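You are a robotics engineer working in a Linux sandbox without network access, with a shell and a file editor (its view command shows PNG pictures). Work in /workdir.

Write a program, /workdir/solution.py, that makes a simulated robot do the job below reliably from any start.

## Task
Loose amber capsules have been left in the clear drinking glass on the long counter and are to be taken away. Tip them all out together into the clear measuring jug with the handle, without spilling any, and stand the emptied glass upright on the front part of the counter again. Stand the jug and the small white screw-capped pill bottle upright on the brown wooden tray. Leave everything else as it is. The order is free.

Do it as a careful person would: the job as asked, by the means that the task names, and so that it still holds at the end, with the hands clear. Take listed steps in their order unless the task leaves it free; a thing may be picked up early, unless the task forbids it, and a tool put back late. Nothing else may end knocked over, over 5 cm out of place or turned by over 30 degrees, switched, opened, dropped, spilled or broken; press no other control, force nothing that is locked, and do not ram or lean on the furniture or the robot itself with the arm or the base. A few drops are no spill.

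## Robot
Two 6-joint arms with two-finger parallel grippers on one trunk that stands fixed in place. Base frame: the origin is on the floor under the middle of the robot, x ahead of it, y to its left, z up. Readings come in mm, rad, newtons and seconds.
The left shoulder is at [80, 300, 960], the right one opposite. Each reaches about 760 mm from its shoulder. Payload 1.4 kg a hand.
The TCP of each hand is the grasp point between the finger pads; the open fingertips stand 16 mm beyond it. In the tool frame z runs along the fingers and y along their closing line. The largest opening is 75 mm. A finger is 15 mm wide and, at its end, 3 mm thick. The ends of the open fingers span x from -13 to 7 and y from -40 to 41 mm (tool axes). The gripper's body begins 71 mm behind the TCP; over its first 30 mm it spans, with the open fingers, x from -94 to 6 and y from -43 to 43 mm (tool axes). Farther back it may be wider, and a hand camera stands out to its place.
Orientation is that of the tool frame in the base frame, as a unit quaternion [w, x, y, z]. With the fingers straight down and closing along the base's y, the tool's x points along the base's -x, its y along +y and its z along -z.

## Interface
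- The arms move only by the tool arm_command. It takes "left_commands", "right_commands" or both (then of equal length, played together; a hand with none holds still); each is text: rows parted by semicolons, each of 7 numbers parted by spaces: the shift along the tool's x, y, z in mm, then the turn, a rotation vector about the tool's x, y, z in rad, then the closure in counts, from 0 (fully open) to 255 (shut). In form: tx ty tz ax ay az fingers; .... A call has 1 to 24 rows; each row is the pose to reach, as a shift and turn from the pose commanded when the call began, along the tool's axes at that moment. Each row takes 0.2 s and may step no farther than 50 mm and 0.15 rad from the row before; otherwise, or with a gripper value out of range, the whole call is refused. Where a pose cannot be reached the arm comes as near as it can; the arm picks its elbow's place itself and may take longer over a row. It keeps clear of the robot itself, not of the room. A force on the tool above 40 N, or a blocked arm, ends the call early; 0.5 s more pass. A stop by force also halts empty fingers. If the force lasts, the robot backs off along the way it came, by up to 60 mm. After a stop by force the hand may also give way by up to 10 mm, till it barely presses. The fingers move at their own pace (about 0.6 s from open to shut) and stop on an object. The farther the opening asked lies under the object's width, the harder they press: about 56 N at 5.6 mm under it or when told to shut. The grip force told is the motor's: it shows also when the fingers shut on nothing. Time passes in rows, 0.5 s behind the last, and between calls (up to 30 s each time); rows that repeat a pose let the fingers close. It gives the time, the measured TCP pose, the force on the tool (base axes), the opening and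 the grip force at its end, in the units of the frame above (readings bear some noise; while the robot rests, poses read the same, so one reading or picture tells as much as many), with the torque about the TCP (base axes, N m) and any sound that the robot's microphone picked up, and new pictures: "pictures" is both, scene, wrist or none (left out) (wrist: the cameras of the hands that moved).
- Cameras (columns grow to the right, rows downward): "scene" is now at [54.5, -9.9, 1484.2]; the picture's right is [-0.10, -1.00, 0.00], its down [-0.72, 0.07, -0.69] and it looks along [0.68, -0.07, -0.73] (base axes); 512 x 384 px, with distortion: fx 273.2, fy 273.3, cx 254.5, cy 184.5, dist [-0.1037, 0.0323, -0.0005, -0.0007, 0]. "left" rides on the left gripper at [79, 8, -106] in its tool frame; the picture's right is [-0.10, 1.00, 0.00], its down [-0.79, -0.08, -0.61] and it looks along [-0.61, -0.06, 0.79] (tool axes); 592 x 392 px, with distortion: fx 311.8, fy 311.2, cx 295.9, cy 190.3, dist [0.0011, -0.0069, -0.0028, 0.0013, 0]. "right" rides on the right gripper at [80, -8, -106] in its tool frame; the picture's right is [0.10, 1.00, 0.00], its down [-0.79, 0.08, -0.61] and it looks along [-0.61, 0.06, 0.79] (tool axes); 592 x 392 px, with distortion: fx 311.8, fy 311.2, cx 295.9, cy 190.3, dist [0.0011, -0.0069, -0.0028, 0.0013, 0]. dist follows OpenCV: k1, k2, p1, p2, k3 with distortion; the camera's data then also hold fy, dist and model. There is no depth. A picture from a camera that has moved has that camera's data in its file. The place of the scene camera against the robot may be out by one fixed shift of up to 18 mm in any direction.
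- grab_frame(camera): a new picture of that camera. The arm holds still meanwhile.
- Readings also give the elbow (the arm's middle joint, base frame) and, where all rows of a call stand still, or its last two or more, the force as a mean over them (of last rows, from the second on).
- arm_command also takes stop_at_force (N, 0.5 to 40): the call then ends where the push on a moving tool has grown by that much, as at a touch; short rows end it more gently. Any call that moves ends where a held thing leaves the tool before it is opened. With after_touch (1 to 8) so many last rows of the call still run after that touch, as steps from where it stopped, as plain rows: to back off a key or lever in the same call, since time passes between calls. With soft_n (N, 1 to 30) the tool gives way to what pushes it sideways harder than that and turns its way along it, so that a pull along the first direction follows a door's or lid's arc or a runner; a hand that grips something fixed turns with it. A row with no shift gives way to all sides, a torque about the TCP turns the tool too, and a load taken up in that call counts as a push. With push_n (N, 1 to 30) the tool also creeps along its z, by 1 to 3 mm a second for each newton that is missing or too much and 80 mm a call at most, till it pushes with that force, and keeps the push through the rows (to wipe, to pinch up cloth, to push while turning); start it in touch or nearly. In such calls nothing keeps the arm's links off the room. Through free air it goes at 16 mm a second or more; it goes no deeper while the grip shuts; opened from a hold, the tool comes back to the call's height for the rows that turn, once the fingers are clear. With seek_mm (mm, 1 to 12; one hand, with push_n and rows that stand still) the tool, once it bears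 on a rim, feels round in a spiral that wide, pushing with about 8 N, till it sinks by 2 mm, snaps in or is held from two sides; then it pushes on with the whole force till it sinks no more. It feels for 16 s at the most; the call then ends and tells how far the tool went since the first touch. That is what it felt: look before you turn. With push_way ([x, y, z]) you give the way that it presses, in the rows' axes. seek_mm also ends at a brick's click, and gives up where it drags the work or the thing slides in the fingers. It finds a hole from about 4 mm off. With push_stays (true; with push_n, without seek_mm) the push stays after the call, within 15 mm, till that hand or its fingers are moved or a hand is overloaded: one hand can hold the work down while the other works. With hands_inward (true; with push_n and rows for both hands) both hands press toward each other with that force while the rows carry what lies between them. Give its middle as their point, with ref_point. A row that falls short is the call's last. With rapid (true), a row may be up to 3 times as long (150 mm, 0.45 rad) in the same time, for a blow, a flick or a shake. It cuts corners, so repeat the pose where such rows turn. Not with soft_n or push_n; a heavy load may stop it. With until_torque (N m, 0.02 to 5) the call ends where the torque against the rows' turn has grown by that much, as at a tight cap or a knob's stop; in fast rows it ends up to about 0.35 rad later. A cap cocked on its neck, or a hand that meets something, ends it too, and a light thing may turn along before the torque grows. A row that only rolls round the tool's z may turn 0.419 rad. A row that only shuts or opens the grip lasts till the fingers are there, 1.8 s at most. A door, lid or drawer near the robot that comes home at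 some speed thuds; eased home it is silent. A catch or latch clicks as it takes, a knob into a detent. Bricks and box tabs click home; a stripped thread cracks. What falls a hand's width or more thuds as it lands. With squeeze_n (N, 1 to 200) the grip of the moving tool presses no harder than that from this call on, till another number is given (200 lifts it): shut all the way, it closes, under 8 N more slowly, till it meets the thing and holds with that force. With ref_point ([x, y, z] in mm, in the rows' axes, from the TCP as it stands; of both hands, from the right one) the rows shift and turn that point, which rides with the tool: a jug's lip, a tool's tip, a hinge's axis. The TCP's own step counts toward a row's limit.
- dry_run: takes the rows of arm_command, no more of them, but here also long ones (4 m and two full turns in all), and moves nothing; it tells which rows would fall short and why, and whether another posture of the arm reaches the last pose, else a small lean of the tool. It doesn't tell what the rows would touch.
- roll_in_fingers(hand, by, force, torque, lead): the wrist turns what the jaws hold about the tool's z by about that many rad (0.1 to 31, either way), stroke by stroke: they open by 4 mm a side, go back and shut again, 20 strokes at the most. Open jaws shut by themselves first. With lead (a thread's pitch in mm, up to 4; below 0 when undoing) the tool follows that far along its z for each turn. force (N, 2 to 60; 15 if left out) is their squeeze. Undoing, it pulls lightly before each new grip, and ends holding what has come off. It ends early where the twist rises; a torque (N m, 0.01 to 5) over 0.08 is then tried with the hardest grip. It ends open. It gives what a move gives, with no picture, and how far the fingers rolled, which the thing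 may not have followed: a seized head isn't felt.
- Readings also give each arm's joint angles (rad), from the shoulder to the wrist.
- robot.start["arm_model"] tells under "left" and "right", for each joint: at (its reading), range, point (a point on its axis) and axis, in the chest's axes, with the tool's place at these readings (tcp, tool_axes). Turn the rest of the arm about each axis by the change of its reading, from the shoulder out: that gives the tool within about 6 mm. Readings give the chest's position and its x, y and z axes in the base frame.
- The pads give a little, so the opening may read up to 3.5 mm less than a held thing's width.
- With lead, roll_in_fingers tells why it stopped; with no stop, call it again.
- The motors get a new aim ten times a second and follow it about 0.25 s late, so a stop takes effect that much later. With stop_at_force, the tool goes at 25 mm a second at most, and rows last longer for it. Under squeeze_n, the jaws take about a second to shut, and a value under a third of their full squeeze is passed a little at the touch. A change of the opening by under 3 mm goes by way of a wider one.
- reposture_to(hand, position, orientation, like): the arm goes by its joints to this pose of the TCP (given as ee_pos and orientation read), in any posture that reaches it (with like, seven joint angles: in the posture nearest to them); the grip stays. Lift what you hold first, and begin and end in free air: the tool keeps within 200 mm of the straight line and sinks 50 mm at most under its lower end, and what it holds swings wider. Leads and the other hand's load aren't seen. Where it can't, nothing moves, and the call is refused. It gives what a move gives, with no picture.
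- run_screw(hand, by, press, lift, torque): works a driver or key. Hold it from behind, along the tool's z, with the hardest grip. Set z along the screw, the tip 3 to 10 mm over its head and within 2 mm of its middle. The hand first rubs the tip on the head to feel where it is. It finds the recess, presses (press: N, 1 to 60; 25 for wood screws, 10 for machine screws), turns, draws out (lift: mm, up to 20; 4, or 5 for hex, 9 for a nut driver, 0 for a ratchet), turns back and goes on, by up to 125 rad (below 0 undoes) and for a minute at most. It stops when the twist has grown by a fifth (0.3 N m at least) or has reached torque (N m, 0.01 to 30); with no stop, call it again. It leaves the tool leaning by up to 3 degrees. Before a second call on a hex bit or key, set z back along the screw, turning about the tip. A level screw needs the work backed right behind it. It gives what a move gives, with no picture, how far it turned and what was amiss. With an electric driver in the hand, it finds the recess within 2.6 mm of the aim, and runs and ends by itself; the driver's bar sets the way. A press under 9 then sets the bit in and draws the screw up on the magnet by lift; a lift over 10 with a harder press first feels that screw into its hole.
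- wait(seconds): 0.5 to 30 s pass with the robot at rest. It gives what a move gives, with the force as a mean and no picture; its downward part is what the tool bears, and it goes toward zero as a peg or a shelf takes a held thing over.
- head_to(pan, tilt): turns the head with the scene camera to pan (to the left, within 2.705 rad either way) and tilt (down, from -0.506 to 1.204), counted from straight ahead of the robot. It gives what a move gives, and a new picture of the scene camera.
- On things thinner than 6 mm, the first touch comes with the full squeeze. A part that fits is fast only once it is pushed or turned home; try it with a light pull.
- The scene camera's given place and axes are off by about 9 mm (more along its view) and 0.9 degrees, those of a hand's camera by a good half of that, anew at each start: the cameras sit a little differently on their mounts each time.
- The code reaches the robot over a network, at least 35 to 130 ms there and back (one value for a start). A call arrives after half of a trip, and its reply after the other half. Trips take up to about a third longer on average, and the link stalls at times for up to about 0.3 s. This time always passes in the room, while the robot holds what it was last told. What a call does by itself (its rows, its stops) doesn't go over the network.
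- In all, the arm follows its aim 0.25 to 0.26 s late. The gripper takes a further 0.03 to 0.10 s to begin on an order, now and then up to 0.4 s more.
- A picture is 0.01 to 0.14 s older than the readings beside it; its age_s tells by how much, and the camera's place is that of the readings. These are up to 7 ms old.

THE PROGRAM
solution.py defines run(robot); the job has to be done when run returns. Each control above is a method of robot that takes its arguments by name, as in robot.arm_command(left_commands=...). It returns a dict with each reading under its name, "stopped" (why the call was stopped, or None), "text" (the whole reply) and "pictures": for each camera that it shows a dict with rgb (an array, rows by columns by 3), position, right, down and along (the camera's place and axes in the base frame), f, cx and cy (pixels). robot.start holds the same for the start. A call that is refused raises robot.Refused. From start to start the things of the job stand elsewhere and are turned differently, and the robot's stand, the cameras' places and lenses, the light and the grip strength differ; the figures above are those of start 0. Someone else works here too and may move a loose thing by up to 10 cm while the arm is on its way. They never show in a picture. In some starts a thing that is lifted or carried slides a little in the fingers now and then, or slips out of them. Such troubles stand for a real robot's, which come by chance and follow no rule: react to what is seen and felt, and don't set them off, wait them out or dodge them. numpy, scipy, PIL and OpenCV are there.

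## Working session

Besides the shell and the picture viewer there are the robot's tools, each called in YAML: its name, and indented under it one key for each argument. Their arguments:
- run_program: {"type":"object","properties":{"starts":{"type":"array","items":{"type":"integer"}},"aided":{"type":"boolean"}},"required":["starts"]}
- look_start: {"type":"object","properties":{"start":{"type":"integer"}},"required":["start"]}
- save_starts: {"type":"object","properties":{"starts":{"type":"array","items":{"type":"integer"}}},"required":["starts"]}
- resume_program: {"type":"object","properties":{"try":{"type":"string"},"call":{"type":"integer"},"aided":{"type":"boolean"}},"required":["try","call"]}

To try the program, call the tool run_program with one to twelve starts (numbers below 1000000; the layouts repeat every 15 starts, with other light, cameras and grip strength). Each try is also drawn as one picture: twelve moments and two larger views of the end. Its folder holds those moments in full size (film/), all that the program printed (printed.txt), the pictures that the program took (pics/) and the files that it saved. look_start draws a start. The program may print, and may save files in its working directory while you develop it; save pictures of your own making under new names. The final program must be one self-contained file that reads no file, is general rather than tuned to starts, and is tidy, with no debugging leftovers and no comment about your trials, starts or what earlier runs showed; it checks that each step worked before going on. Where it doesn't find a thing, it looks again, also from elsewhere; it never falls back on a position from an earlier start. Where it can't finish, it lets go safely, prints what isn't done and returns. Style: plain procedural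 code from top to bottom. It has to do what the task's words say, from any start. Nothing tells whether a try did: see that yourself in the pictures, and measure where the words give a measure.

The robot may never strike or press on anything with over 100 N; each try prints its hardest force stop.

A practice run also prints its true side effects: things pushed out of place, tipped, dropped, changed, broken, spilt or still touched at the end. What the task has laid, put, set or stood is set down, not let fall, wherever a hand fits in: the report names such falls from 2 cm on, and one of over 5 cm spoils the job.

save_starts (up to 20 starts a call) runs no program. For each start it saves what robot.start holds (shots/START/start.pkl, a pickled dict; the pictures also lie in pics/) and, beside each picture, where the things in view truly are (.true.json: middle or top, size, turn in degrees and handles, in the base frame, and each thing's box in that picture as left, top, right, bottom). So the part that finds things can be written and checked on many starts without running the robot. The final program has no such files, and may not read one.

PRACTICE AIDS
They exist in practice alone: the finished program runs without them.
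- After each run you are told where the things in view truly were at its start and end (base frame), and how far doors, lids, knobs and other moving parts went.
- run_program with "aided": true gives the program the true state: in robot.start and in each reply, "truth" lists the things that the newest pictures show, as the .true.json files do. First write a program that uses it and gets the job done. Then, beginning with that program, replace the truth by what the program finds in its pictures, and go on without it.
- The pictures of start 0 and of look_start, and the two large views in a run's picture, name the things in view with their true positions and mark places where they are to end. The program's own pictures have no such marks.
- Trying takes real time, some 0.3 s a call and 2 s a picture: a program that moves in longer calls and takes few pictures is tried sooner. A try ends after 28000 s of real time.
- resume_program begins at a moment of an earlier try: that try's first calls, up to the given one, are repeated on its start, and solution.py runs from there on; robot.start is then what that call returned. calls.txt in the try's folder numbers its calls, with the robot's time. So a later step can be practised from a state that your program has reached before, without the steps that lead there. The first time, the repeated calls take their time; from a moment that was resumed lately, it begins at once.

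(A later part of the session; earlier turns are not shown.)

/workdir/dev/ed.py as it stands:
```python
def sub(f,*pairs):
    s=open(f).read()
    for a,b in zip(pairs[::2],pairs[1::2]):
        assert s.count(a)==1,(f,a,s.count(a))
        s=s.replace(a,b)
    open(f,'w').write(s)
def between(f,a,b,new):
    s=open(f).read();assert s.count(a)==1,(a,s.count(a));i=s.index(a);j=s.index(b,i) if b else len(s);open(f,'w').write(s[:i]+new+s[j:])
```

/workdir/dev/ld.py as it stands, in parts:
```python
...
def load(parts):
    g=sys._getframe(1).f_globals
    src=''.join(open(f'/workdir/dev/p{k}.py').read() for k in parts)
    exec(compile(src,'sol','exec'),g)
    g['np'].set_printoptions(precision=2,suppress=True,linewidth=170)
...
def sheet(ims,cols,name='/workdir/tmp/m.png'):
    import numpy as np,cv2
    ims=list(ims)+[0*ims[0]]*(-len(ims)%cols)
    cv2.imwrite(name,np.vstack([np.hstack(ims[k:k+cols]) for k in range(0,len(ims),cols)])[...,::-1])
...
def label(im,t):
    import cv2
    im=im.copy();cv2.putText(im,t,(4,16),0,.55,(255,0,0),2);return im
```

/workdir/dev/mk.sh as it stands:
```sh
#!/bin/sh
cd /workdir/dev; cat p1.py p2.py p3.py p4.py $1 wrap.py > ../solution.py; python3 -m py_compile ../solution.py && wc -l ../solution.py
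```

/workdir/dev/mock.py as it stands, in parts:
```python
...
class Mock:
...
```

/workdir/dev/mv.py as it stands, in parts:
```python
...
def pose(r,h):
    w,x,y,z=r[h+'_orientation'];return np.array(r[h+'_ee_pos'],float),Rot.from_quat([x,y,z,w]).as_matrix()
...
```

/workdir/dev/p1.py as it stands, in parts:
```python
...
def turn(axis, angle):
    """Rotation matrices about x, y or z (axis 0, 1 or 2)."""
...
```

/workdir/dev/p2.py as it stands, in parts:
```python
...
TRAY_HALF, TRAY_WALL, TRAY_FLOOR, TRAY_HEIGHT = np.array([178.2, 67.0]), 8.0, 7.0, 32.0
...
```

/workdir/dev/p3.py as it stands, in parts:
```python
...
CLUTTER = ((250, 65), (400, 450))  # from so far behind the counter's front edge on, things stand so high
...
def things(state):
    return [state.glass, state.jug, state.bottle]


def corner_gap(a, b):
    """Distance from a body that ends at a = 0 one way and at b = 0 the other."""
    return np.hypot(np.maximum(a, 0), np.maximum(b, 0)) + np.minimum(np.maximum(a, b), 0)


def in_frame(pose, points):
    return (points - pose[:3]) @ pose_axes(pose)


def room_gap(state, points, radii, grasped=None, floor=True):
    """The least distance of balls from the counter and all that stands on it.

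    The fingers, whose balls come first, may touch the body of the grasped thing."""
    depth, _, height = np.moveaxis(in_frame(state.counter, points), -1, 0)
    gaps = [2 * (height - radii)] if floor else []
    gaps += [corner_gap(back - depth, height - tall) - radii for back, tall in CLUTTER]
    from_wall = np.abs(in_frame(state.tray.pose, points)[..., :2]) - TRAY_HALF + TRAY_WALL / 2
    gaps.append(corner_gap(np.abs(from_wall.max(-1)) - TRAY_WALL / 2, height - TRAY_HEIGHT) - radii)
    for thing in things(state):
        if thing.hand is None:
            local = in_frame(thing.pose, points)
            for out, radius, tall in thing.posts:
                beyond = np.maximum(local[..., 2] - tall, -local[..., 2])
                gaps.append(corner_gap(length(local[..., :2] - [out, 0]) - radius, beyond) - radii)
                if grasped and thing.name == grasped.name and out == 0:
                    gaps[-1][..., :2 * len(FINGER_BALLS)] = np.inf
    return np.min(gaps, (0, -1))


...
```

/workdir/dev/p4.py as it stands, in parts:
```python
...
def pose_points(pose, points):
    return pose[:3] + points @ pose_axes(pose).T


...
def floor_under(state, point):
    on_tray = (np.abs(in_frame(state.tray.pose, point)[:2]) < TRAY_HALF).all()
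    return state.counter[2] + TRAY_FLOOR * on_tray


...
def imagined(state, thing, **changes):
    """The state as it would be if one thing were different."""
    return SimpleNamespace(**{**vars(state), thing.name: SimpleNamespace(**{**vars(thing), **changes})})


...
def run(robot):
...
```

run_program:
  starts: [300,301,302,303,304,305,306,307,308,309,310,311]

```text
start 300: the program ran to its end; ended at 432 s after 186 calls; force stops 0; side effects: none; picture: runs/014_start300/film.png
truly, at the start (base frame, mm): tooth glass middle [540.0, 190.0, 910.0], turned -90.0 degrees; measuring jug middle [557.0, 21.0, 932.0], turned -107.0 degrees; counter front top [540.0, 90.0, 860.0], turned -90.0 degrees; wooden tray middle [503.0, -324.0, 877.0], turned -80.0 degrees; pill bottle middle [452.0, 252.0, 908.0], turned -124.0 degrees; lid middle [452.0, 252.0, 950.0], turned -124.0 degrees; hairbrush middle [711.0, 320.0, 880.0], turned -85.0 degrees; right counter door middle [440.0, -315.0, 477.0], turned to 0.0 degrees (shut 0.0, open 100.0); face cloth middle [740.0, -367.0, 871.0]; counter top drawer middle [650.0, 90.0, 698.0], slid to 0.0 (shut 0.0, open 430.0)
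truly, at the end (base frame, mm): tooth glass middle [529.0, 407.0, 910.0], turned -113.0 degrees; measuring jug middle [506.0, -408.0, 940.0], turned -175.0 degrees; counter front top [540.0, 90.0, 860.0], turned -90.0 degrees; wooden tray middle [503.0, -324.0, 877.0], turned -80.0 degrees; pill bottle middle [492.0, -241.0, 916.0], turned -171.0 degrees; lid middle [492.0, -241.0, 958.0], turned -171.0 degrees
truly, parts that move: right counter door turns from 0 (shut) to 100 (open) degrees: 0 at the start, 0 to 0 on the way, 0 at the end; counter top drawer slides from 0 (shut) to 430 (open) mm: 0 at the start, 0 to 0 on the way, 0 at the end; hair dryer switch slides from 0 (shut) to 14 (open) mm: -0 at the start, -0 to -0 on the way, -0 at the end; counter middle drawer slides from 0 (shut) to 430 (open) mm: 0 at the start, 0 to 0 on the way, 0 at the end; left counter door turns from 0 (shut) to 100 (open) degrees: 0 at the start, 0 to 0 on the way, 0 at the end
All done.

start 301: the program ran to its end; ended at 463 s after 187 calls; force stops 0; side effects: none; picture: runs/014_start301/film.png
truly, at the start (base frame, mm): tooth glass middle [487.0, 202.0, 910.0], turned -168.0 degrees; measuring jug middle [482.0, 78.0, 932.0], turned -177.0 degrees; counter front top [490.0, 140.0, 860.0], turned -90.0 degrees; wooden tray middle [459.0, -234.0, 877.0], turned 84.0 degrees; pill bottle middle [561.0, 463.0, 908.0], turned 177.0 degrees; lid middle [561.0, 463.0, 950.0], turned 177.0 degrees; hairbrush middle [661.0, 370.0, 880.0], turned -85.0 degrees; counter top drawer middle [600.0, 140.0, 698.0], slid to 0.0 (shut 0.0, open 430.0); face cloth middle [690.0, -317.0, 871.0]; right counter door middle [390.0, -265.0, 477.0], turned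 to 0.0 degrees (shut 0.0, open 100.0)
truly, at the end (base frame, mm): tooth glass middle [470.0, 240.0, 910.0], turned -163.0 degrees; measuring jug middle [442.0, -324.0, 940.0], turned 137.0 degrees; counter front top [490.0, 140.0, 860.0], turned -90.0 degrees; wooden tray middle [459.0, -234.0, 877.0], turned 84.0 degrees; pill bottle middle [470.0, -187.0, 916.0], turned 109.0 degrees; lid middle [470.0, -187.0, 958.0], turned 109.0 degrees
truly, parts that move: counter top drawer slides from 0 (shut) to 430 (open) mm: 0 at the start, 0 to 0 on the way, 0 at the end; right counter door turns from 0 (shut) to 100 (open) degrees: 0 at the start, 0 to 0 on the way, 0 at the end; hair dryer switch slides from 0 (shut) to 14 (open) mm: -0 at the start, -0 to -0 on the way, -0 at the end; make-up mirror glass turns from -60 (shut) to 60 (open) degrees: -0 at the start, -0 to -0 on the way, -0 at the end; glass cleaner spray trigger turns from 0 (shut) to 20 (open) degrees: -0 at the start, -0 to -0 on the way, -0 at the end; counter middle drawer slides from 0 (shut) to 430 (open) mm: 0 at the start, 0 to 0 on the way, 0 at the end
All done.

start 302: the program ran to its end; ended at 477 s after 215 calls; force stops 0; side effects: none; picture: runs/014_start302/film.png
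truly, at the start (base frame, mm): tooth glass middle [591.0, 209.0, 910.0], turned -105.0 degrees; measuring jug middle [618.0, 65.0, 932.0], turned -18.0 degrees; wooden tray middle [588.0, -234.0, 877.0], turned -91.0 degrees; pill bottle middle [621.0, 325.0, 908.0], turned 65.0 degrees; lid middle [621.0, 325.0, 950.0], turned 65.0 degrees; hairbrush middle [761.0, 320.0, 880.0], turned -85.0 degrees; face cloth middle [790.0, -367.0, 871.0]; counter top drawer middle [700.0, 90.0, 698.0], slid to 0.0 (shut 0.0, open 430.0); right counter door middle [490.0, -315.0, 477.0], turned to 0.0 degrees (shut 0.0, open 100.0)
truly, at the end (base frame, mm): tooth glass middle [538.0, 223.0, 910.0], turned -104.0 degrees; measuring jug middle [609.0, -141.0, 940.0], turned -27.0 degrees; counter front top [590.0, 90.0, 860.0], turned -90.0 degrees; wooden tray middle [588.0, -234.0, 877.0], turned -91.0 degrees; pill bottle middle [595.0, -316.0, 916.0], turned 21.0 degrees; lid middle [595.0, -316.0, 958.0], turned 21.0 degrees
truly, parts that move: counter top drawer slides from 0 (shut) to 430 (open) mm: 0 at the start, 0 to 0 on the way, 0 at the end; right counter door turns from 0 (shut) to 100 (open) degrees: 0 at the start, 0 to 0 on the way, 0 at the end; make-up mirror glass turns from -60 (shut) to 60 (open) degrees: -0 at the start, -0 to -0 on the way, -0 at the end; hair dryer switch slides from 0 (shut) to 14 (open) mm: -0 at the start, -0 to -0 on the way, -0 at the end; counter middle drawer slides from 0 (shut) to 430 (open) mm: 0 at the start, 0 to 0 on the way, 0 at the end
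All done.

start 303: the program ran to its end; ended at 462 s after 207 calls; force stops 0; side effects: none; picture: runs/014_start303/film.png
truly, at the start (base frame, mm): tooth glass middle [592.0, 204.0, 910.0], turned -149.0 degrees; measuring jug middle [535.0, 34.0, 932.0], turned -167.0 degrees; counter front top [590.0, 140.0, 860.0], turned -90.0 degrees; wooden tray middle [589.0, -255.0, 877.0], turned -87.0 degrees; pill bottle middle [620.0, 440.0, 908.0], turned -30.0 degrees; lid middle [620.0, 440.0, 950.0], turned -30.0 degrees; hairbrush middle [761.0, 370.0, 880.0], turned -85.0 degrees; counter top drawer middle [700.0, 140.0, 698.0], slid to 0.0 (shut 0.0, open 430.0); face cloth middle [790.0, -317.0, 871.0]; right counter door middle [490.0, -265.0, 477.0], turned to 0.0 degrees (shut 0.0, open 100.0)
truly, at the end (base frame, mm): tooth glass middle [567.0, 222.0, 910.0], turned -147.0 degrees; measuring jug middle [572.0, -158.0, 940.0], turned -180.0 degrees; counter front top [590.0, 140.0, 860.0], turned -90.0 degrees; wooden tray middle [589.0, -255.0, 877.0], turned -87.0 degrees; pill bottle middle [598.0, -360.0, 916.0], turned -114.0 degrees; lid middle [598.0, -360.0, 958.0], turned -114.0 degrees
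truly, parts that move: counter top drawer slides from 0 (shut) to 430 (open) mm: 0 at the start, 0 to 0 on the way, 0 at the end; right counter door turns from 0 (shut) to 100 (open) degrees: 0 at the start, 0 to 0 on the way, 0 at the end; hair dryer switch slides from 0 (shut) to 14 (open) mm: -0 at the start, -0 to -0 on the way, -0 at the end; counter middle drawer slides from 0 (shut) to 430 (open) mm: 0 at the start, 0 to 0 on the way, 0 at the end
All done.

start 304: the program ran to its end; ended at 537 s after 254 calls; force stops 0; side effects: none; picture: runs/014_start304/film.png
truly, at the start (base frame, mm): tooth glass middle [589.0, 173.0, 910.0], turned -149.0 degrees; measuring jug middle [552.0, 29.0, 932.0], turned -171.0 degrees; counter front top [540.0, 90.0, 860.0], turned -90.0 degrees; wooden tray middle [567.0, -293.0, 877.0], turned 92.0 degrees; pill bottle middle [446.0, 377.0, 908.0], turned -138.0 degrees; face cloth middle [740.0, -367.0, 871.0]; hairbrush middle [711.0, 320.0, 880.0], turned -85.0 degrees; right counter door middle [440.0, -315.0, 477.0], turned to 0.0 degrees (shut 0.0, open 100.0); toothbrush middle [805.0, -195.0, 868.0], turned -84.0 degrees; sponge middle [750.0, -30.0, 876.0]; counter top drawer middle [650.0, 90.0, 698.0], slid to 0.0 (shut 0.0, open 430.0)
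truly, at the end (base frame, mm): tooth glass middle [517.0, 214.0, 910.0], turned -141.0 degrees; measuring jug middle [556.0, -195.0, 940.0], turned 174.0 degrees; counter front top [540.0, 90.0, 860.0], turned -90.0 degrees; wooden tray middle [567.0, -293.0, 877.0], turned 92.0 degrees; pill bottle middle [573.0, -404.0, 916.0], turned 146.0 degrees; lid middle [573.0, -404.0, 958.0], turned 146.0 degrees
truly, parts that move: right counter door turns from 0 (shut) to 100 (open) degrees: 0 at the start, 0 to 0 on the way, 0 at the end; counter top drawer slides from 0 (shut) to 430 (open) mm: 0 at the start, 0 to 0 on the way, 0 at the end; hair dryer switch slides from 0 (shut) to 14 (open) mm: -0 at the start, -0 to -0 on the way, -0 at the end; counter middle drawer slides from 0 (shut) to 430 (open) mm: 0 at the start, 0 to 0 on the way, 0 at the end; make-up mirror glass turns from -60 (shut) to 60 (open) degrees: -0 at the start, -0 to -0 on the way, -0 at the end; left counter door turns from 0 (shut) to 100 (open) degrees: 0 at the start, 0 to 0 on the way, 0 at the end
Trying again: stopped in row 9 (right hand): the held thing left the tool; the commanded pose is now the measured one
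All done.

start 305: the program ran to its end; ended at 483 s after 216 calls; force stops 0; side effects: none; picture: runs/014_start305/film.png
truly, at the start (base frame, mm): tooth glass middle [544.0, 208.0, 910.0], turned -145.0 degrees; measuring jug middle [554.0, 49.0, 932.0], turned -5.0 degrees; counter front top [540.0, 90.0, 860.0], turned -90.0 degrees; wooden tray middle [470.0, -305.0, 877.0], turned 85.0 degrees; pill bottle middle [546.0, 409.0, 908.0], turned -61.0 degrees; lid middle [546.0, 409.0, 950.0], turned -61.0 degrees; hairbrush middle [711.0, 320.0, 880.0], turned -85.0 degrees; counter top drawer middle [650.0, 90.0, 698.0], slid to 0.0 (shut 0.0, open 430.0); comb middle [815.0, 210.0, 862.0], turned -98.0 degrees; right counter door middle [440.0, -315.0, 477.0], turned to 0.0 degrees (shut 0.0, open 100.0); face cloth middle [740.0, -367.0, 871.0]
truly, at the end (base frame, mm): tooth glass middle [554.0, 217.0, 910.0], turned -145.0 degrees; measuring jug middle [475.0, -396.0, 940.0], turned -50.0 degrees; counter front top [540.0, 90.0, 860.0], turned -90.0 degrees; wooden tray middle [470.0, -305.0, 877.0], turned 85.0 degrees; pill bottle middle [480.0, -223.0, 916.0], turned -128.0 degrees; lid middle [480.0, -223.0, 958.0], turned -128.0 degrees
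truly, parts that move: counter top drawer slides from 0 (shut) to 430 (open) mm: 0 at the start, 0 to 0 on the way, 0 at the end; right counter door turns from 0 (shut) to 100 (open) degrees: 0 at the start, 0 to 0 on the way, 0 at the end; hair dryer switch slides from 0 (shut) to 14 (open) mm: -0 at the start, -0 to -0 on the way, -0 at the end; make-up mirror glass turns from -60 (shut) to 60 (open) degrees: -0 at the start, -0 to -0 on the way, -0 at the end; counter middle drawer slides from 0 (shut) to 430 (open) mm: 0 at the start, 0 to 0 on the way, 0 at the end; left counter door turns from 0 (shut) to 100 (open) degrees: 0 at the start, 0 to 0 on the way, 0 at the end
All done.

start 306: the program ran to its end; ended at 468 s after 208 calls; force stops 0; side effects: none; picture: runs/014_start306/film.png
truly, at the start (base frame, mm): tooth glass middle [560.0, 193.0, 910.0], turned 105.0 degrees; measuring jug middle [531.0, 0.0, 932.0], turned -34.0 degrees; counter front top [540.0, 90.0, 860.0], turned -90.0 degrees; wooden tray middle [550.0, -337.0, 877.0], turned 99.0 degrees; pill bottle middle [547.0, 338.0, 908.0], turned -82.0 degrees; lid middle [547.0, 338.0, 950.0], turned -82.0 degrees; hairbrush middle [711.0, 320.0, 880.0], turned -85.0 degrees; face cloth middle [740.0, -367.0, 871.0]; counter top drawer middle [650.0, 90.0, 698.0], slid to 0.0 (shut 0.0, open 430.0); right counter door middle [440.0, -315.0, 477.0], turned to 0.0 degrees (shut 0.0, open 100.0); toothbrush middle [805.0, -195.0, 868.0], turned -84.0 degrees; comb middle [815.0, 210.0, 862.0], turned -98.0 degrees; sponge middle [750.0, -30.0, 876.0]
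truly, at the end (base frame, mm): tooth glass middle [548.0, 172.0, 910.0], turned 103.0 degrees; measuring jug middle [571.0, -437.0, 940.0], turned -59.0 degrees; counter front top [540.0, 90.0, 860.0], turned -90.0 degrees; wooden tray middle [550.0, -337.0, 877.0], turned 99.0 degrees; pill bottle middle [543.0, -259.0, 916.0], turned -150.0 degrees; lid middle [543.0, -259.0, 958.0], turned -150.0 degrees
truly, parts that move: counter top drawer slides from 0 (shut) to 430 (open) mm: 0 at the start, 0 to 0 on the way, 0 at the end; right counter door turns from 0 (shut) to 100 (open) degrees: 0 at the start, 0 to 0 on the way, 0 at the end; hair dryer switch slides from 0 (shut) to 14 (open) mm: -0 at the start, -0 to -0 on the way, -0 at the end; counter middle drawer slides from 0 (shut) to 430 (open) mm: 0 at the start, 0 to 0 on the way, 0 at the end
All done.

start 307: the program ran to its end; ended at 398 s after 174 calls; force stops 0; side effects: none; picture: runs/014_start307/film.png
truly, at the start (base frame, mm): tooth glass middle [487.0, 139.0, 910.0], turned -3.0 degrees; measuring jug middle [506.0, 11.0, 932.0], turned 171.0 degrees; counter front top [490.0, 90.0, 860.0], turned -90.0 degrees; wooden tray middle [470.0, -305.0, 877.0], turned -74.0 degrees; pill bottle middle [431.0, 411.0, 908.0], turned 3.0 degrees; lid middle [431.0, 411.0, 950.0], turned 3.0 degrees; hairbrush middle [661.0, 320.0, 880.0], turned -85.0 degrees; counter top drawer middle [600.0, 90.0, 698.0], slid to 0.0 (shut 0.0, open 430.0); comb middle [765.0, 210.0, 862.0], turned -98.0 degrees; face cloth middle [690.0, -367.0, 871.0]; right counter door middle [390.0, -315.0, 477.0], turned to 0.0 degrees (shut 0.0, open 100.0); sponge middle [700.0,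 -30.0, 876.0]
truly, at the end (base frame, mm): tooth glass middle [440.0, 178.0, 910.0], turned 0.0 degrees; measuring jug middle [476.0, -361.0, 940.0], turned 151.0 degrees; counter front top [490.0, 90.0, 860.0], turned -90.0 degrees; wooden tray middle [470.0, -305.0, 877.0], turned -74.0 degrees; pill bottle middle [442.0, -206.0, 916.0], turned -45.0 degrees; lid middle [442.0, -206.0, 958.0], turned -45.0 degrees
truly, parts that move: counter top drawer slides from 0 (shut) to 430 (open) mm: 0 at the start, 0 to 0 on the way, 0 at the end; right counter door turns from 0 (shut) to 100 (open) degrees: 0 at the start, 0 to 0 on the way, 0 at the end; hair dryer switch slides from 0 (shut) to 14 (open) mm: -0 at the start, -0 to -0 on the way, -0 at the end; soap pump slides from 0 (shut) to 16 (open) mm: -0 at the start, -0 to -0 on the way, -0 at the end
All done.

start 308: the program ran to its end; ended at 435 s after 185 calls; force stops 0; side effects: none; picture: runs/014_start308/film.png
truly, at the start (base frame, mm): tooth glass middle [511.0, 233.0, 910.0], turned 161.0 degrees; measuring jug middle [495.0, 88.0, 932.0], turned -172.0 degrees; wooden tray middle [492.0, -265.0, 877.0], turned -85.0 degrees; pill bottle middle [538.0, 467.0, 908.0], turned -13.0 degrees; lid middle [538.0, 467.0, 950.0], turned -13.0 degrees; hairbrush middle [711.0, 370.0, 880.0], turned -85.0 degrees; counter top drawer middle [650.0, 140.0, 698.0], slid to 0.0 (shut 0.0, open 430.0); right counter door middle [440.0, -265.0, 477.0], turned to 0.0 degrees (shut 0.0, open 100.0); face cloth middle [740.0, -317.0, 871.0]
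truly, at the end (base frame, mm): tooth glass middle [523.0, 294.0, 910.0], turned 166.0 degrees; measuring jug middle [494.0, -361.0, 940.0], turned 151.0 degrees; counter front top [540.0, 140.0, 860.0], turned -90.0 degrees; wooden tray middle [492.0, -265.0, 877.0], turned -85.0 degrees; pill bottle middle [484.0, -160.0, 916.0], turned -71.0 degrees; lid middle [484.0, -160.0, 958.0], turned -71.0 degrees
truly, parts that move: counter top drawer slides from 0 (shut) to 430 (open) mm: 0 at the start, 0 to 0 on the way, 0 at the end; right counter door turns from 0 (shut) to 100 (open) degrees: 0 at the start, 0 to 0 on the way, 0 at the end; hair dryer switch slides from 0 (shut) to 14 (open) mm: -0 at the start, -0 to -0 on the way, -0 at the end
All done.

start 309: the program ran to its end; ended at 428 s after 182 calls; force stops 0; side effects: none; picture: runs/014_start309/film.png
truly, at the start (base frame, mm): tooth glass middle [507.0, 245.0, 910.0], turned -171.0 degrees; measuring jug middle [497.0, 90.0, 932.0], turned -101.0 degrees; counter front top [490.0, 140.0, 860.0], turned -90.0 degrees; wooden tray middle [460.0, -307.0, 877.0], turned -68.0 degrees; pill bottle middle [539.0, 404.0, 908.0], turned 41.0 degrees; lid middle [539.0, 404.0, 950.0], turned 41.0 degrees; hairbrush middle [661.0, 370.0, 880.0], turned -85.0 degrees; counter top drawer middle [600.0, 140.0, 698.0], slid to 0.0 (shut 0.0, open 430.0); face cloth middle [690.0, -317.0, 871.0]; right counter door middle [390.0, -265.0, 477.0], turned to 0.0 degrees (shut 0.0, open 100.0)
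truly, at the end (base frame, mm): tooth glass middle [436.0, 283.0, 910.0], turned -166.0 degrees; measuring jug middle [485.0, -401.0, 940.0], turned -165.0 degrees; counter front top [490.0, 140.0, 860.0], turned -90.0 degrees; wooden tray middle [460.0, -307.0, 877.0], turned -68.0 degrees; pill bottle middle [435.0, -237.0, 916.0], turned -18.0 degrees; lid middle [435.0, -237.0, 958.0], turned -18.0 degrees
truly, parts that move: counter top drawer slides from 0 (shut) to 430 (open) mm: 0 at the start, 0 to 0 on the way, 0 at the end; right counter door turns from 0 (shut) to 100 (open) degrees: 0 at the start, 0 to 0 on the way, 0 at the end; hair dryer switch slides from 0 (shut) to 14 (open) mm: -0 at the start, -0 to -0 on the way, -0 at the end; make-up mirror glass turns from -60 (shut) to 60 (open) degrees: -0 at the start, -0 to -0 on the way, -0 at the end
All done.

start 310: the program ran to its end; ended at 434 s after 182 calls; force stops 0; side effects: none; picture: runs/014_start310/film.png
truly, at the start (base frame, mm): tooth glass middle [619.0, 200.0, 910.0], turned -19.0 degrees; measuring jug middle [581.0, 12.0, 932.0], turned -50.0 degrees; counter front top [590.0, 90.0, 860.0], turned -90.0 degrees; wooden tray middle [604.0, -204.0, 877.0], turned 3.0 degrees; pill bottle middle [597.0, 413.0, 908.0], turned 100.0 degrees; lid middle [597.0, 413.0, 950.0], turned 100.0 degrees; hairbrush middle [761.0, 320.0, 880.0], turned -85.0 degrees; counter top drawer middle [700.0, 90.0, 698.0], slid to 0.0 (shut 0.0, open 430.0); right counter door middle [490.0, -315.0, 477.0], turned to 0.0 degrees (shut 0.0, open 100.0)
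truly, at the end (base frame, mm): tooth glass middle [601.0, 201.0, 910.0], turned -18.0 degrees; measuring jug middle [646.0, -213.0, 940.0], turned -46.0 degrees; counter front top [590.0, 90.0, 860.0], turned -90.0 degrees; wooden tray middle [604.0, -204.0, 877.0], turned 3.0 degrees; pill bottle middle [493.0, -212.0, 916.0], turned 25.0 degrees; lid middle [493.0, -212.0, 958.0], turned 25.0 degrees
truly, parts that move: counter top drawer slides from 0 (shut) to 430 (open) mm: 0 at the start, 0 to 0 on the way, 0 at the end; right counter door turns from 0 (shut) to 100 (open) degrees: 0 at the start, 0 to 0 on the way, 0 at the end; make-up mirror glass turns from -60 (shut) to 60 (open) degrees: -0 at the start, -0 to -0 on the way, -0 at the end; hair dryer switch slides from 0 (shut) to 14 (open) mm: -0 at the start, -0 to -0 on the way, -0 at the end; toothbrush button slides from 0 (shut) to 2 (open) mm: -0 at the start, -0 to -0 on the way, -0 at the end
All done.

start 311: the program ran to its end; ended at 421 s after 179 calls; force stops 0; side effects: none; picture: runs/014_start311/film.png
truly, at the start (base frame, mm): tooth glass middle [426.0, 201.0, 910.0], turned 68.0 degrees; measuring jug middle [478.0, 53.0, 932.0], turned -4.0 degrees; counter front top [490.0, 90.0, 860.0], turned -90.0 degrees; wooden tray middle [445.0, -229.0, 877.0], turned -76.0 degrees; pill bottle middle [458.0, 346.0, 908.0], turned 33.0 degrees; lid middle [458.0, 346.0, 950.0], turned 33.0 degrees; hairbrush middle [661.0, 320.0, 880.0], turned -85.0 degrees; face cloth middle [690.0, -367.0, 871.0]; counter top drawer middle [600.0, 90.0, 698.0], slid to 0.0 (shut 0.0, open 430.0); right counter door middle [390.0, -315.0, 477.0], turned to 0.0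 degrees (shut 0.0, open 100.0)
truly, at the end (base frame, mm): tooth glass middle [448.0, 235.0, 910.0], turned 71.0 degrees; measuring jug middle [483.0, -339.0, 940.0], turned -52.0 degrees; counter front top [490.0, 90.0, 860.0], turned -90.0 degrees; wooden tray middle [445.0, -229.0, 877.0], turned -76.0 degrees; pill bottle middle [416.0, -111.0, 916.0], turned 7.0 degrees; lid middle [416.0, -111.0, 958.0], turned 7.0 degrees
truly, parts that move: counter top drawer slides from 0 (shut) to 430 (open) mm: 0 at the start, 0 to 0 on the way, 0 at the end; right counter door turns from 0 (shut) to 100 (open) degrees: 0 at the start, 0 to 0 on the way, 0 at the end; hair dryer switch slides from 0 (shut) to 14 (open) mm: -0 at the start, -0 to -0 on the way, -0 at the end
All done.
```

```bash
cd /workdir/dev; ls ../runs/014_start300 ../runs/014_start300/film; ls ../runs/014_start300/pics | tail -4; cat $(ls ../runs/014_start300/pics/*.json | tail -1); tail -3 ../runs/014_start300/calls.txt | cut -c1-300
```

```text
../runs/014_start300:
calls.txt
film
film.png
pics
printed.txt
solution.py

../runs/014_start300/film:
00_0s.png
01_22s.png
02_48s.png
03_95s.png
04_120s.png
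05_147s.png
06_188s.png
07_222s.png
08_263s.png
09_312s.png
10_371s.png
11_432s.png
215_left.json
215_left.png
217_left.json
217_left.png
{"position": [389.5, 266.8, 1134.4], "right": [-0.8657, -0.1077, -0.4889], "down": [-0.4351, 0.6447, 0.6286], "along": [0.2475, 0.7569, -0.6049], "f": 311.8, "cx": 295.9, "cy": 190.3, "fy": 311.2, "dist": [0.0011, -0.0069, -0.0028, 0.0013, 0], "model": "radial", "age_s": 0.096}184 424.5 s grab_frame
185 429.7 s arm_command
186 432.4 s arm_command
```

```bash
cd /workdir/dev; cat > v1.py <<'EOF'
# end check of final runs: python3 v1.py PREFIX start:gx,gy,jx,jy ...
from ld import *
import json,numpy as np,cv2
ims=[]
for a in sys.argv[2:]:
    s,v=a.split(':');v=np.array(v.split(','),float);run=f'/workdir/runs/{sys.argv[1]}_start{s}'
    F=sorted(glob.glob(run+'/pics/*.json'));calls=open(run+'/calls.txt').read().splitlines()
    n=0
    for l in calls[::-1]:           # pictures since the fingers last opened
        if 'grab_frame' in l: n+=1
        if n>=7: break
    for p,span in((np.r_[v[:2],900],85),(np.r_[v[2:],905],115)):
        best=None
        for k,f in enumerate(F[-n:]):
            c=json.load(open(f));loc=np.array([c['right'],c['down'],c['along']])@(p-c['position'])
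            if loc[2]<60: continue
            uv=loc[:2]/loc[2]*c['f']+[c['cx'],c['cy']];m=min(uv[0],592-uv[0],uv[1],392-uv[1],70)/np.linalg.norm(loc)*(1 if uv[1]<190 or not 90<uv[0]<500 or 230<uv[0]<370 and uv[1]<290 else .4)
            if best is None or m>best[0]: best=m,f,uv,span*c['f']/loc[2]
        m,f,uv,h=best;k=100/h
        im=cv2.warpAffine(cv2.imread(f[:-5]+'.png')[...,::-1],np.array([[k,0,100-k*uv[0]],[0,k,100-k*uv[1]]]),(200,200),flags=cv2.INTER_CUBIC)
        ims.append(label(im[::-1,::-1],s))
sheet(ims,6)
EOF
python3 v1.py 014 300:529,407,506,-408 301:470,240,442,-324 302:538,223,609,-141 303:567,222,572,-158 304:517,214,556,-195 305:554,217,475,-396 306:548,172,571,-437 307:440,178,476,-361 308:523,294,494,-361 309:436,283,485,-401 310:601,201,646,-213 311:448,235,483,-339; cp ../solution.py ../tmp/final_014.py
```

```text
(no output)
```

View /workdir/tmp/m.png

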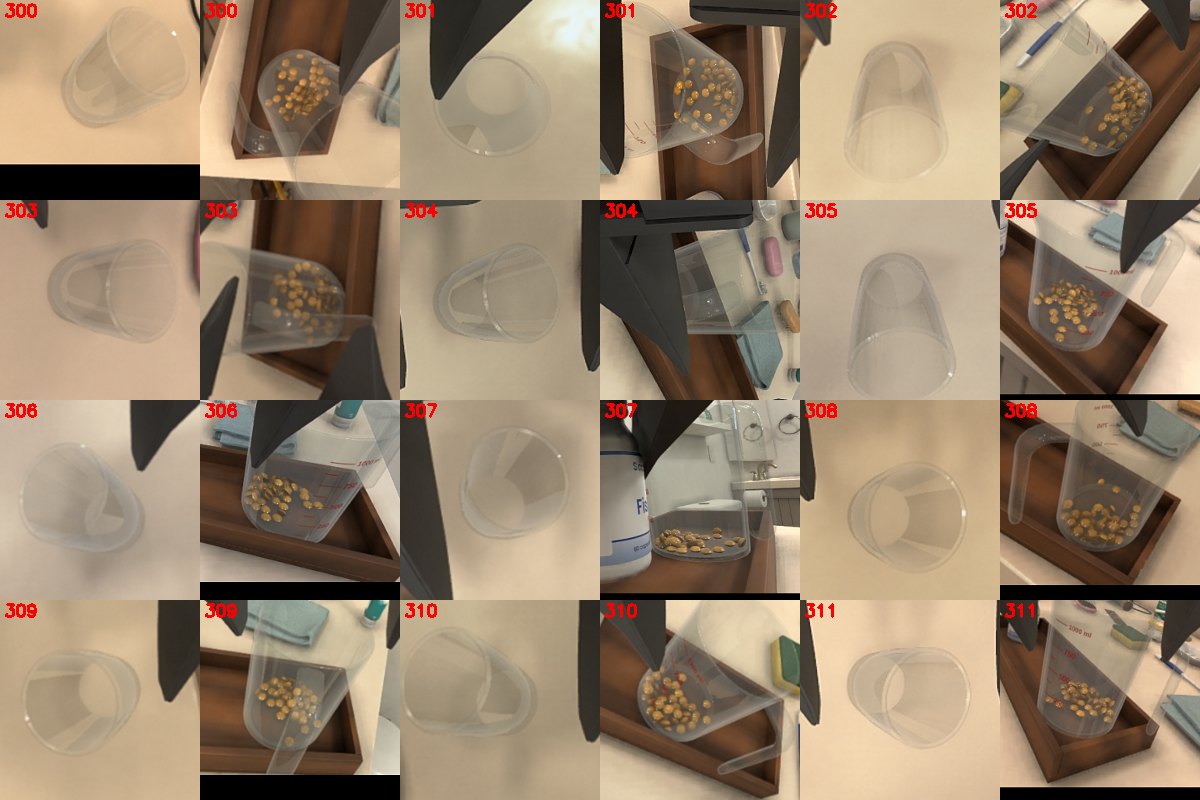

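View /workdir/runs/014_start304/film.png

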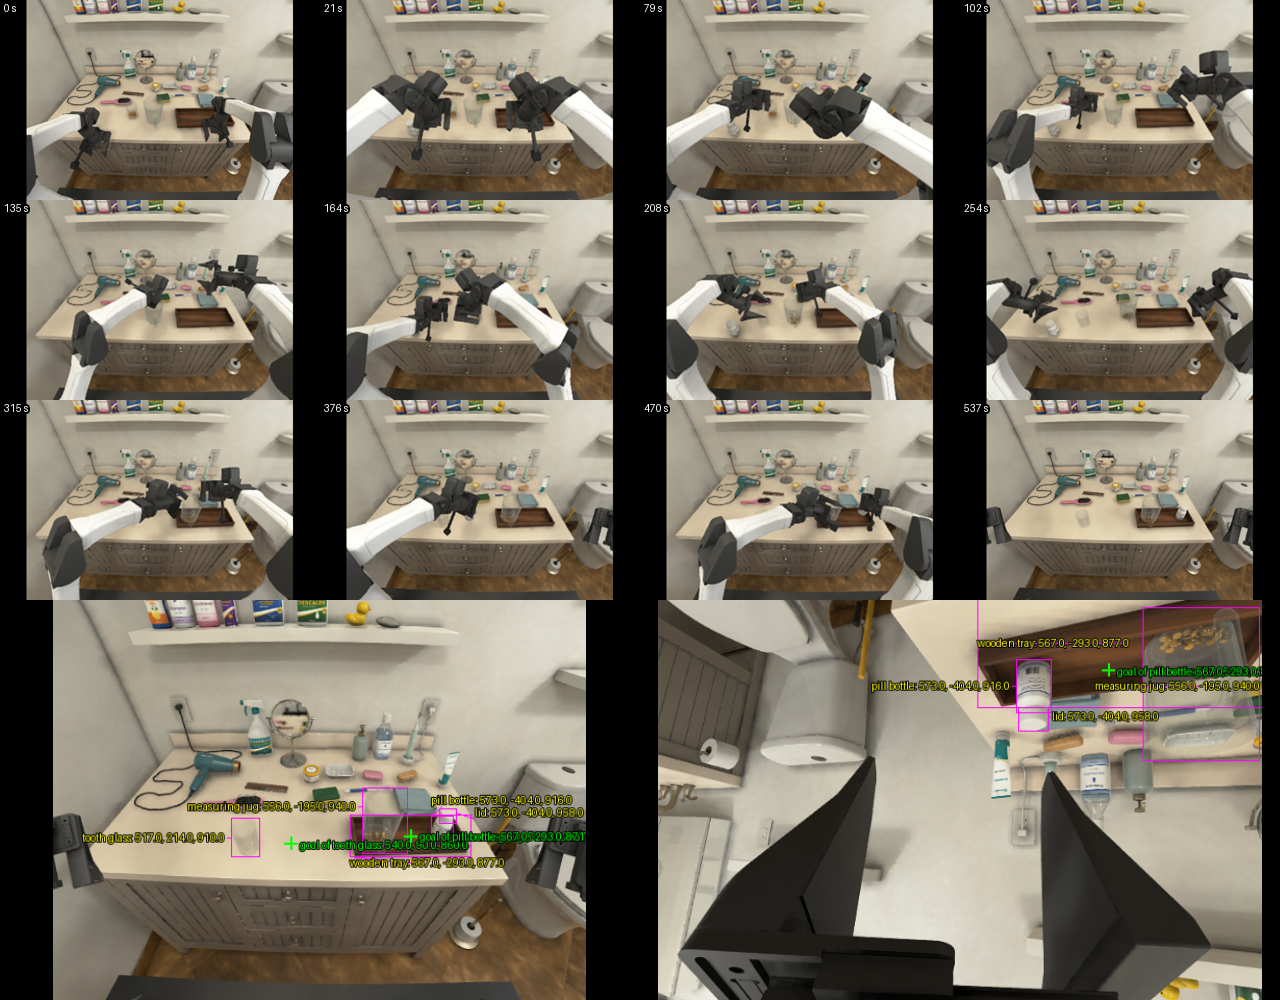

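```bash
cd /workdir; grep -n -i "left the tool\|stopped" runs/014_start304/calls.txt | cut -c1-200 | head; ls runs/014_start304/pics | grep png | tr '\n' ' '
```

```text
000_left.png 000_right.png 000_scene.png 006_left.png 007_right.png 009_left.png 010_right.png 013_left.png 014_right.png 016_left.png 017_right.png 020_left.png 021_right.png 023_left.png 024_right.png 027_left.png 028_right.png 032_left.png 036_right.png 040_right.png 044_left.png 045_right.png 051_left.png 052_right.png 063_left.png 064_right.png 068_left.png 069_right.png 077_left.png 078_right.png 085_left.png 086_right.png 104_left.png 106_left.png 111_right.png 112_left.png 122_right.png 123_left.png 130_right.png 133_right.png 135_left.png 137_left.png 140_left.png 143_right.png 144_left.png 154_right.png 155_left.png 161_right.png 162_left.png 180_right.png 182_right.png 184_right.png 186_right.png 191_right.png 194_left.png 195_right.png 204_left.png 205_right.png 216_left.png 217_right.png 234_left.png 237_right.png 242_left.png 244_right.png 245_left.png 251_right.png 252_left.png 261_right.png 262_left.png 277_right.png 279_right.png 281_right.png 283_right.png 285_left.png 288_left.png 
```

```bash
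cd /workdir/dev; cat > mock2.py <<'EOF'
import sys,io,contextlib
args=sys.argv[1:];sys.argv=['x','']
src=open('mock.py').read().split("for k,spec in enumerate")[0];exec(src)
from multiprocessing import Pool
_survey=survey;INFO={}
def survey(robot,state):
    _survey(robot,state);S=state;rng=np.random.default_rng(SEED)
    for _ in range(500):
        t=[S.glass,S.jug,S.bottle,S.glass,S.jug,S.bottle,S.tray][SEED//15%7];old=t.pose.copy()
        t.pose=old+np.r_[rng.uniform(50,100)*turn(2,rng.uniform(0,7))[:,0],0,0,rng.normal(0,.2)]
        ok=True
        for a in things(S):
            x=in_frame(S.counter,a.pose[:3])[0];r=a.posts[0][1]
            pts=pose_points(a.pose,a.hull)
            g=room_gap(imagined(S,a,hand='left'),pts[None],0.,floor=False)[0]
            ok&=g>5 and x>r*.8 and floor_under(S,a.pose[:3])<861
        ok&=in_frame(S.counter,S.tray.pose[:3])[0]>55 and (t is not S.tray or in_frame(S.counter,S.tray.pose[:3])[0]<215)
        if ok: break
        t.pose=old
    INFO['m']=f'{t.name} {(t.pose-old)[:2].round()}'
def one(seed):
    global K,SEED;K,SEED=seed%15,seed;m=Mock();out=io.StringIO();t=time.time()
    with contextlib.redirect_stdout(out):
        try: run(m)
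        except Exception: traceback.print_exc(file=out)
    L=out.getvalue().splitlines();seq=' '.join(l.split()[1][0]+l.split()[2][0].upper() for l in L if l.startswith('pick'))
    tr=sorted({l[8:] for l in L if l.startswith('TROUBLE')})
    return f"{seed} L{K} {INFO['m']} | {seq} | {tr} | {L[-1]} {time.time()-t:.0f}s"+('\n'+out.getvalue() if len(args)==1 else '')
if __name__=='__main__':
    seeds=range(*map(int,args)) if len(args)>1 else [int(a) for a in args[0].split(',')]
    with Pool(2) as P:
        for r in P.imap(one,seeds): print(r,flush=True)
EOF
OMP_NUM_THREADS=1 OPENBLAS_NUM_THREADS=1 timeout 3400 python3 mock2.py 0 105 > ../tmp/mock2.txt 2>&1; grep -c "All done" ../tmp/mock2.txt; grep -v "\[\] | All done" ../tmp/mock2.txt
```

```text
Still running in the background as job /tmp/bash_jobs.1000/7711c6c9485a (pid 6925).
```

```bash
cd /workdir/dev; wc -l ../tmp/mock2.txt; grep -v "\[\] | All done" ../tmp/mock2.txt | cut -c1-260
```

```text
94 ../tmp/mock2.txt
```

```bash
cd /workdir/dev; grep -c "All done" ../tmp/mock2.txt; grep -v "\[\] | All done" ../tmp/mock2.txt | cut -c1-260; awk -F'|' '{print $2}' ../tmp/mock2.txt | sort | uniq -c | sort -rn
```

```text
104
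94 L4 tray [ 45. -43.] | gL jL jL jL jL jL jL jL jR jL bL bR | [] | Not done: the jug isn't seen standing in its place 77s
     70  gL jR bL 
     18  gL jR bL bR 
      6  jL gL jR bL 
      3  gR jR bL bR 
      2  jR gL jR bL 
      2  gL jR bR 
      1  jR gL jR bL bR 
      1  gR jR bL 
      1  gL jL jL jL jL jL jL jL jR jL bL bR 
      1  bL gL jR bL 
```

```bash
cd /workdir/dev; for k in 1 2 3 4; do cp p$k.py p$k.bak3; done; cat > e4.py <<'EOF'
from ed import *
sub('p3.py','''    gaps += [corner_gap(back - depth, height - tall) - radii for back, tall in CLUTTER]
    from_wall = np.abs(in_frame(state.tray.pose, points)[..., :2]) - TRAY_HALF + TRAY_WALL / 2
    gaps.append(corner_gap(np.abs(from_wall.max(-1)) - TRAY_WALL / 2, height - TRAY_HEIGHT) - radii)
''','''    in_tray = (TRAY_HALF - np.abs(in_frame(state.tray.pose, points)[..., :2])).min(-1)
    gaps.append(corner_gap(np.abs(in_tray - TRAY_WALL / 2) - TRAY_WALL / 2, height - TRAY_HEIGHT) - radii)
    # There is no clutter where the tray or the grasped thing is.
    free = in_frame(state.counter, grasped.pose[:3])[0] + 40 if grasped else 0
    gaps += [np.maximum(corner_gap(max(back, free) - depth, height - tall), in_tray) - radii for back, tall in CLUTTER]
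''')
sub('mock2.py',"t.pose=old+np.r_[rng.uniform(50,100)*turn(2,rng.uniform(0,7))[:,0],0,0,rng.normal(0,.2)]","t.pose=old+np.r_[rng.uniform(50,100)*turn(2,rng.uniform(0,7) if SEED<1050 else rng.uniform(-.7,.7))[:,0],0,0,rng.normal(0,.2)]",
"g=room_gap(imagined(S,a,hand='left'),pts[None],0.,floor=False)[0]","S2=imagined(S,a,hand='left');S2.counter=S.counter+[45*(SEED>=1050),0,0,0,0,0];g=room_gap(S2,pts[None],0.,floor=False)[0]")
EOF
python3 e4.py; export OMP_NUM_THREADS=1 OPENBLAS_NUM_THREADS=1; python3 mock2.py 94 95; timeout 1500 python3 mock2.py 1050 1095 > ../tmp/mock2.txt 2>&1; grep -c "All done" ../tmp/mock2.txt; grep -v "\[\] | All done" ../tmp/mock2.txt | cut -c1-250; awk -F'|' '{print $2}' ../tmp/mock2.txt | sort | uniq -c | sort -rn
```

```text
94 L4 tray [ 45. -43.] | gL jR bL bR | [] | All done. 22s
Still running in the background as job /tmp/bash_jobs.1000/02fa0b646f4e (pid 7224).
```

```bash
cat /tmp/bash_jobs.1000/02fa0b646f4e/stdout
```

```text
94 L4 tray [ 45. -43.] | gL jR bL bR | [] | All done. 22s
45
     25  gL jR bL 
      7  gL jR bL bR 
      6  jL gL jR bL 
      3  jL gL jR bL bR 
      1  jL gL jL bR 
      1  gR jR bL bR 
      1  gL jL bL bR 
      1  bL gL jR bL 
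```

```bash
cd /workdir/dev; ./mk.sh
```

```text
1678 ../solution.py
```

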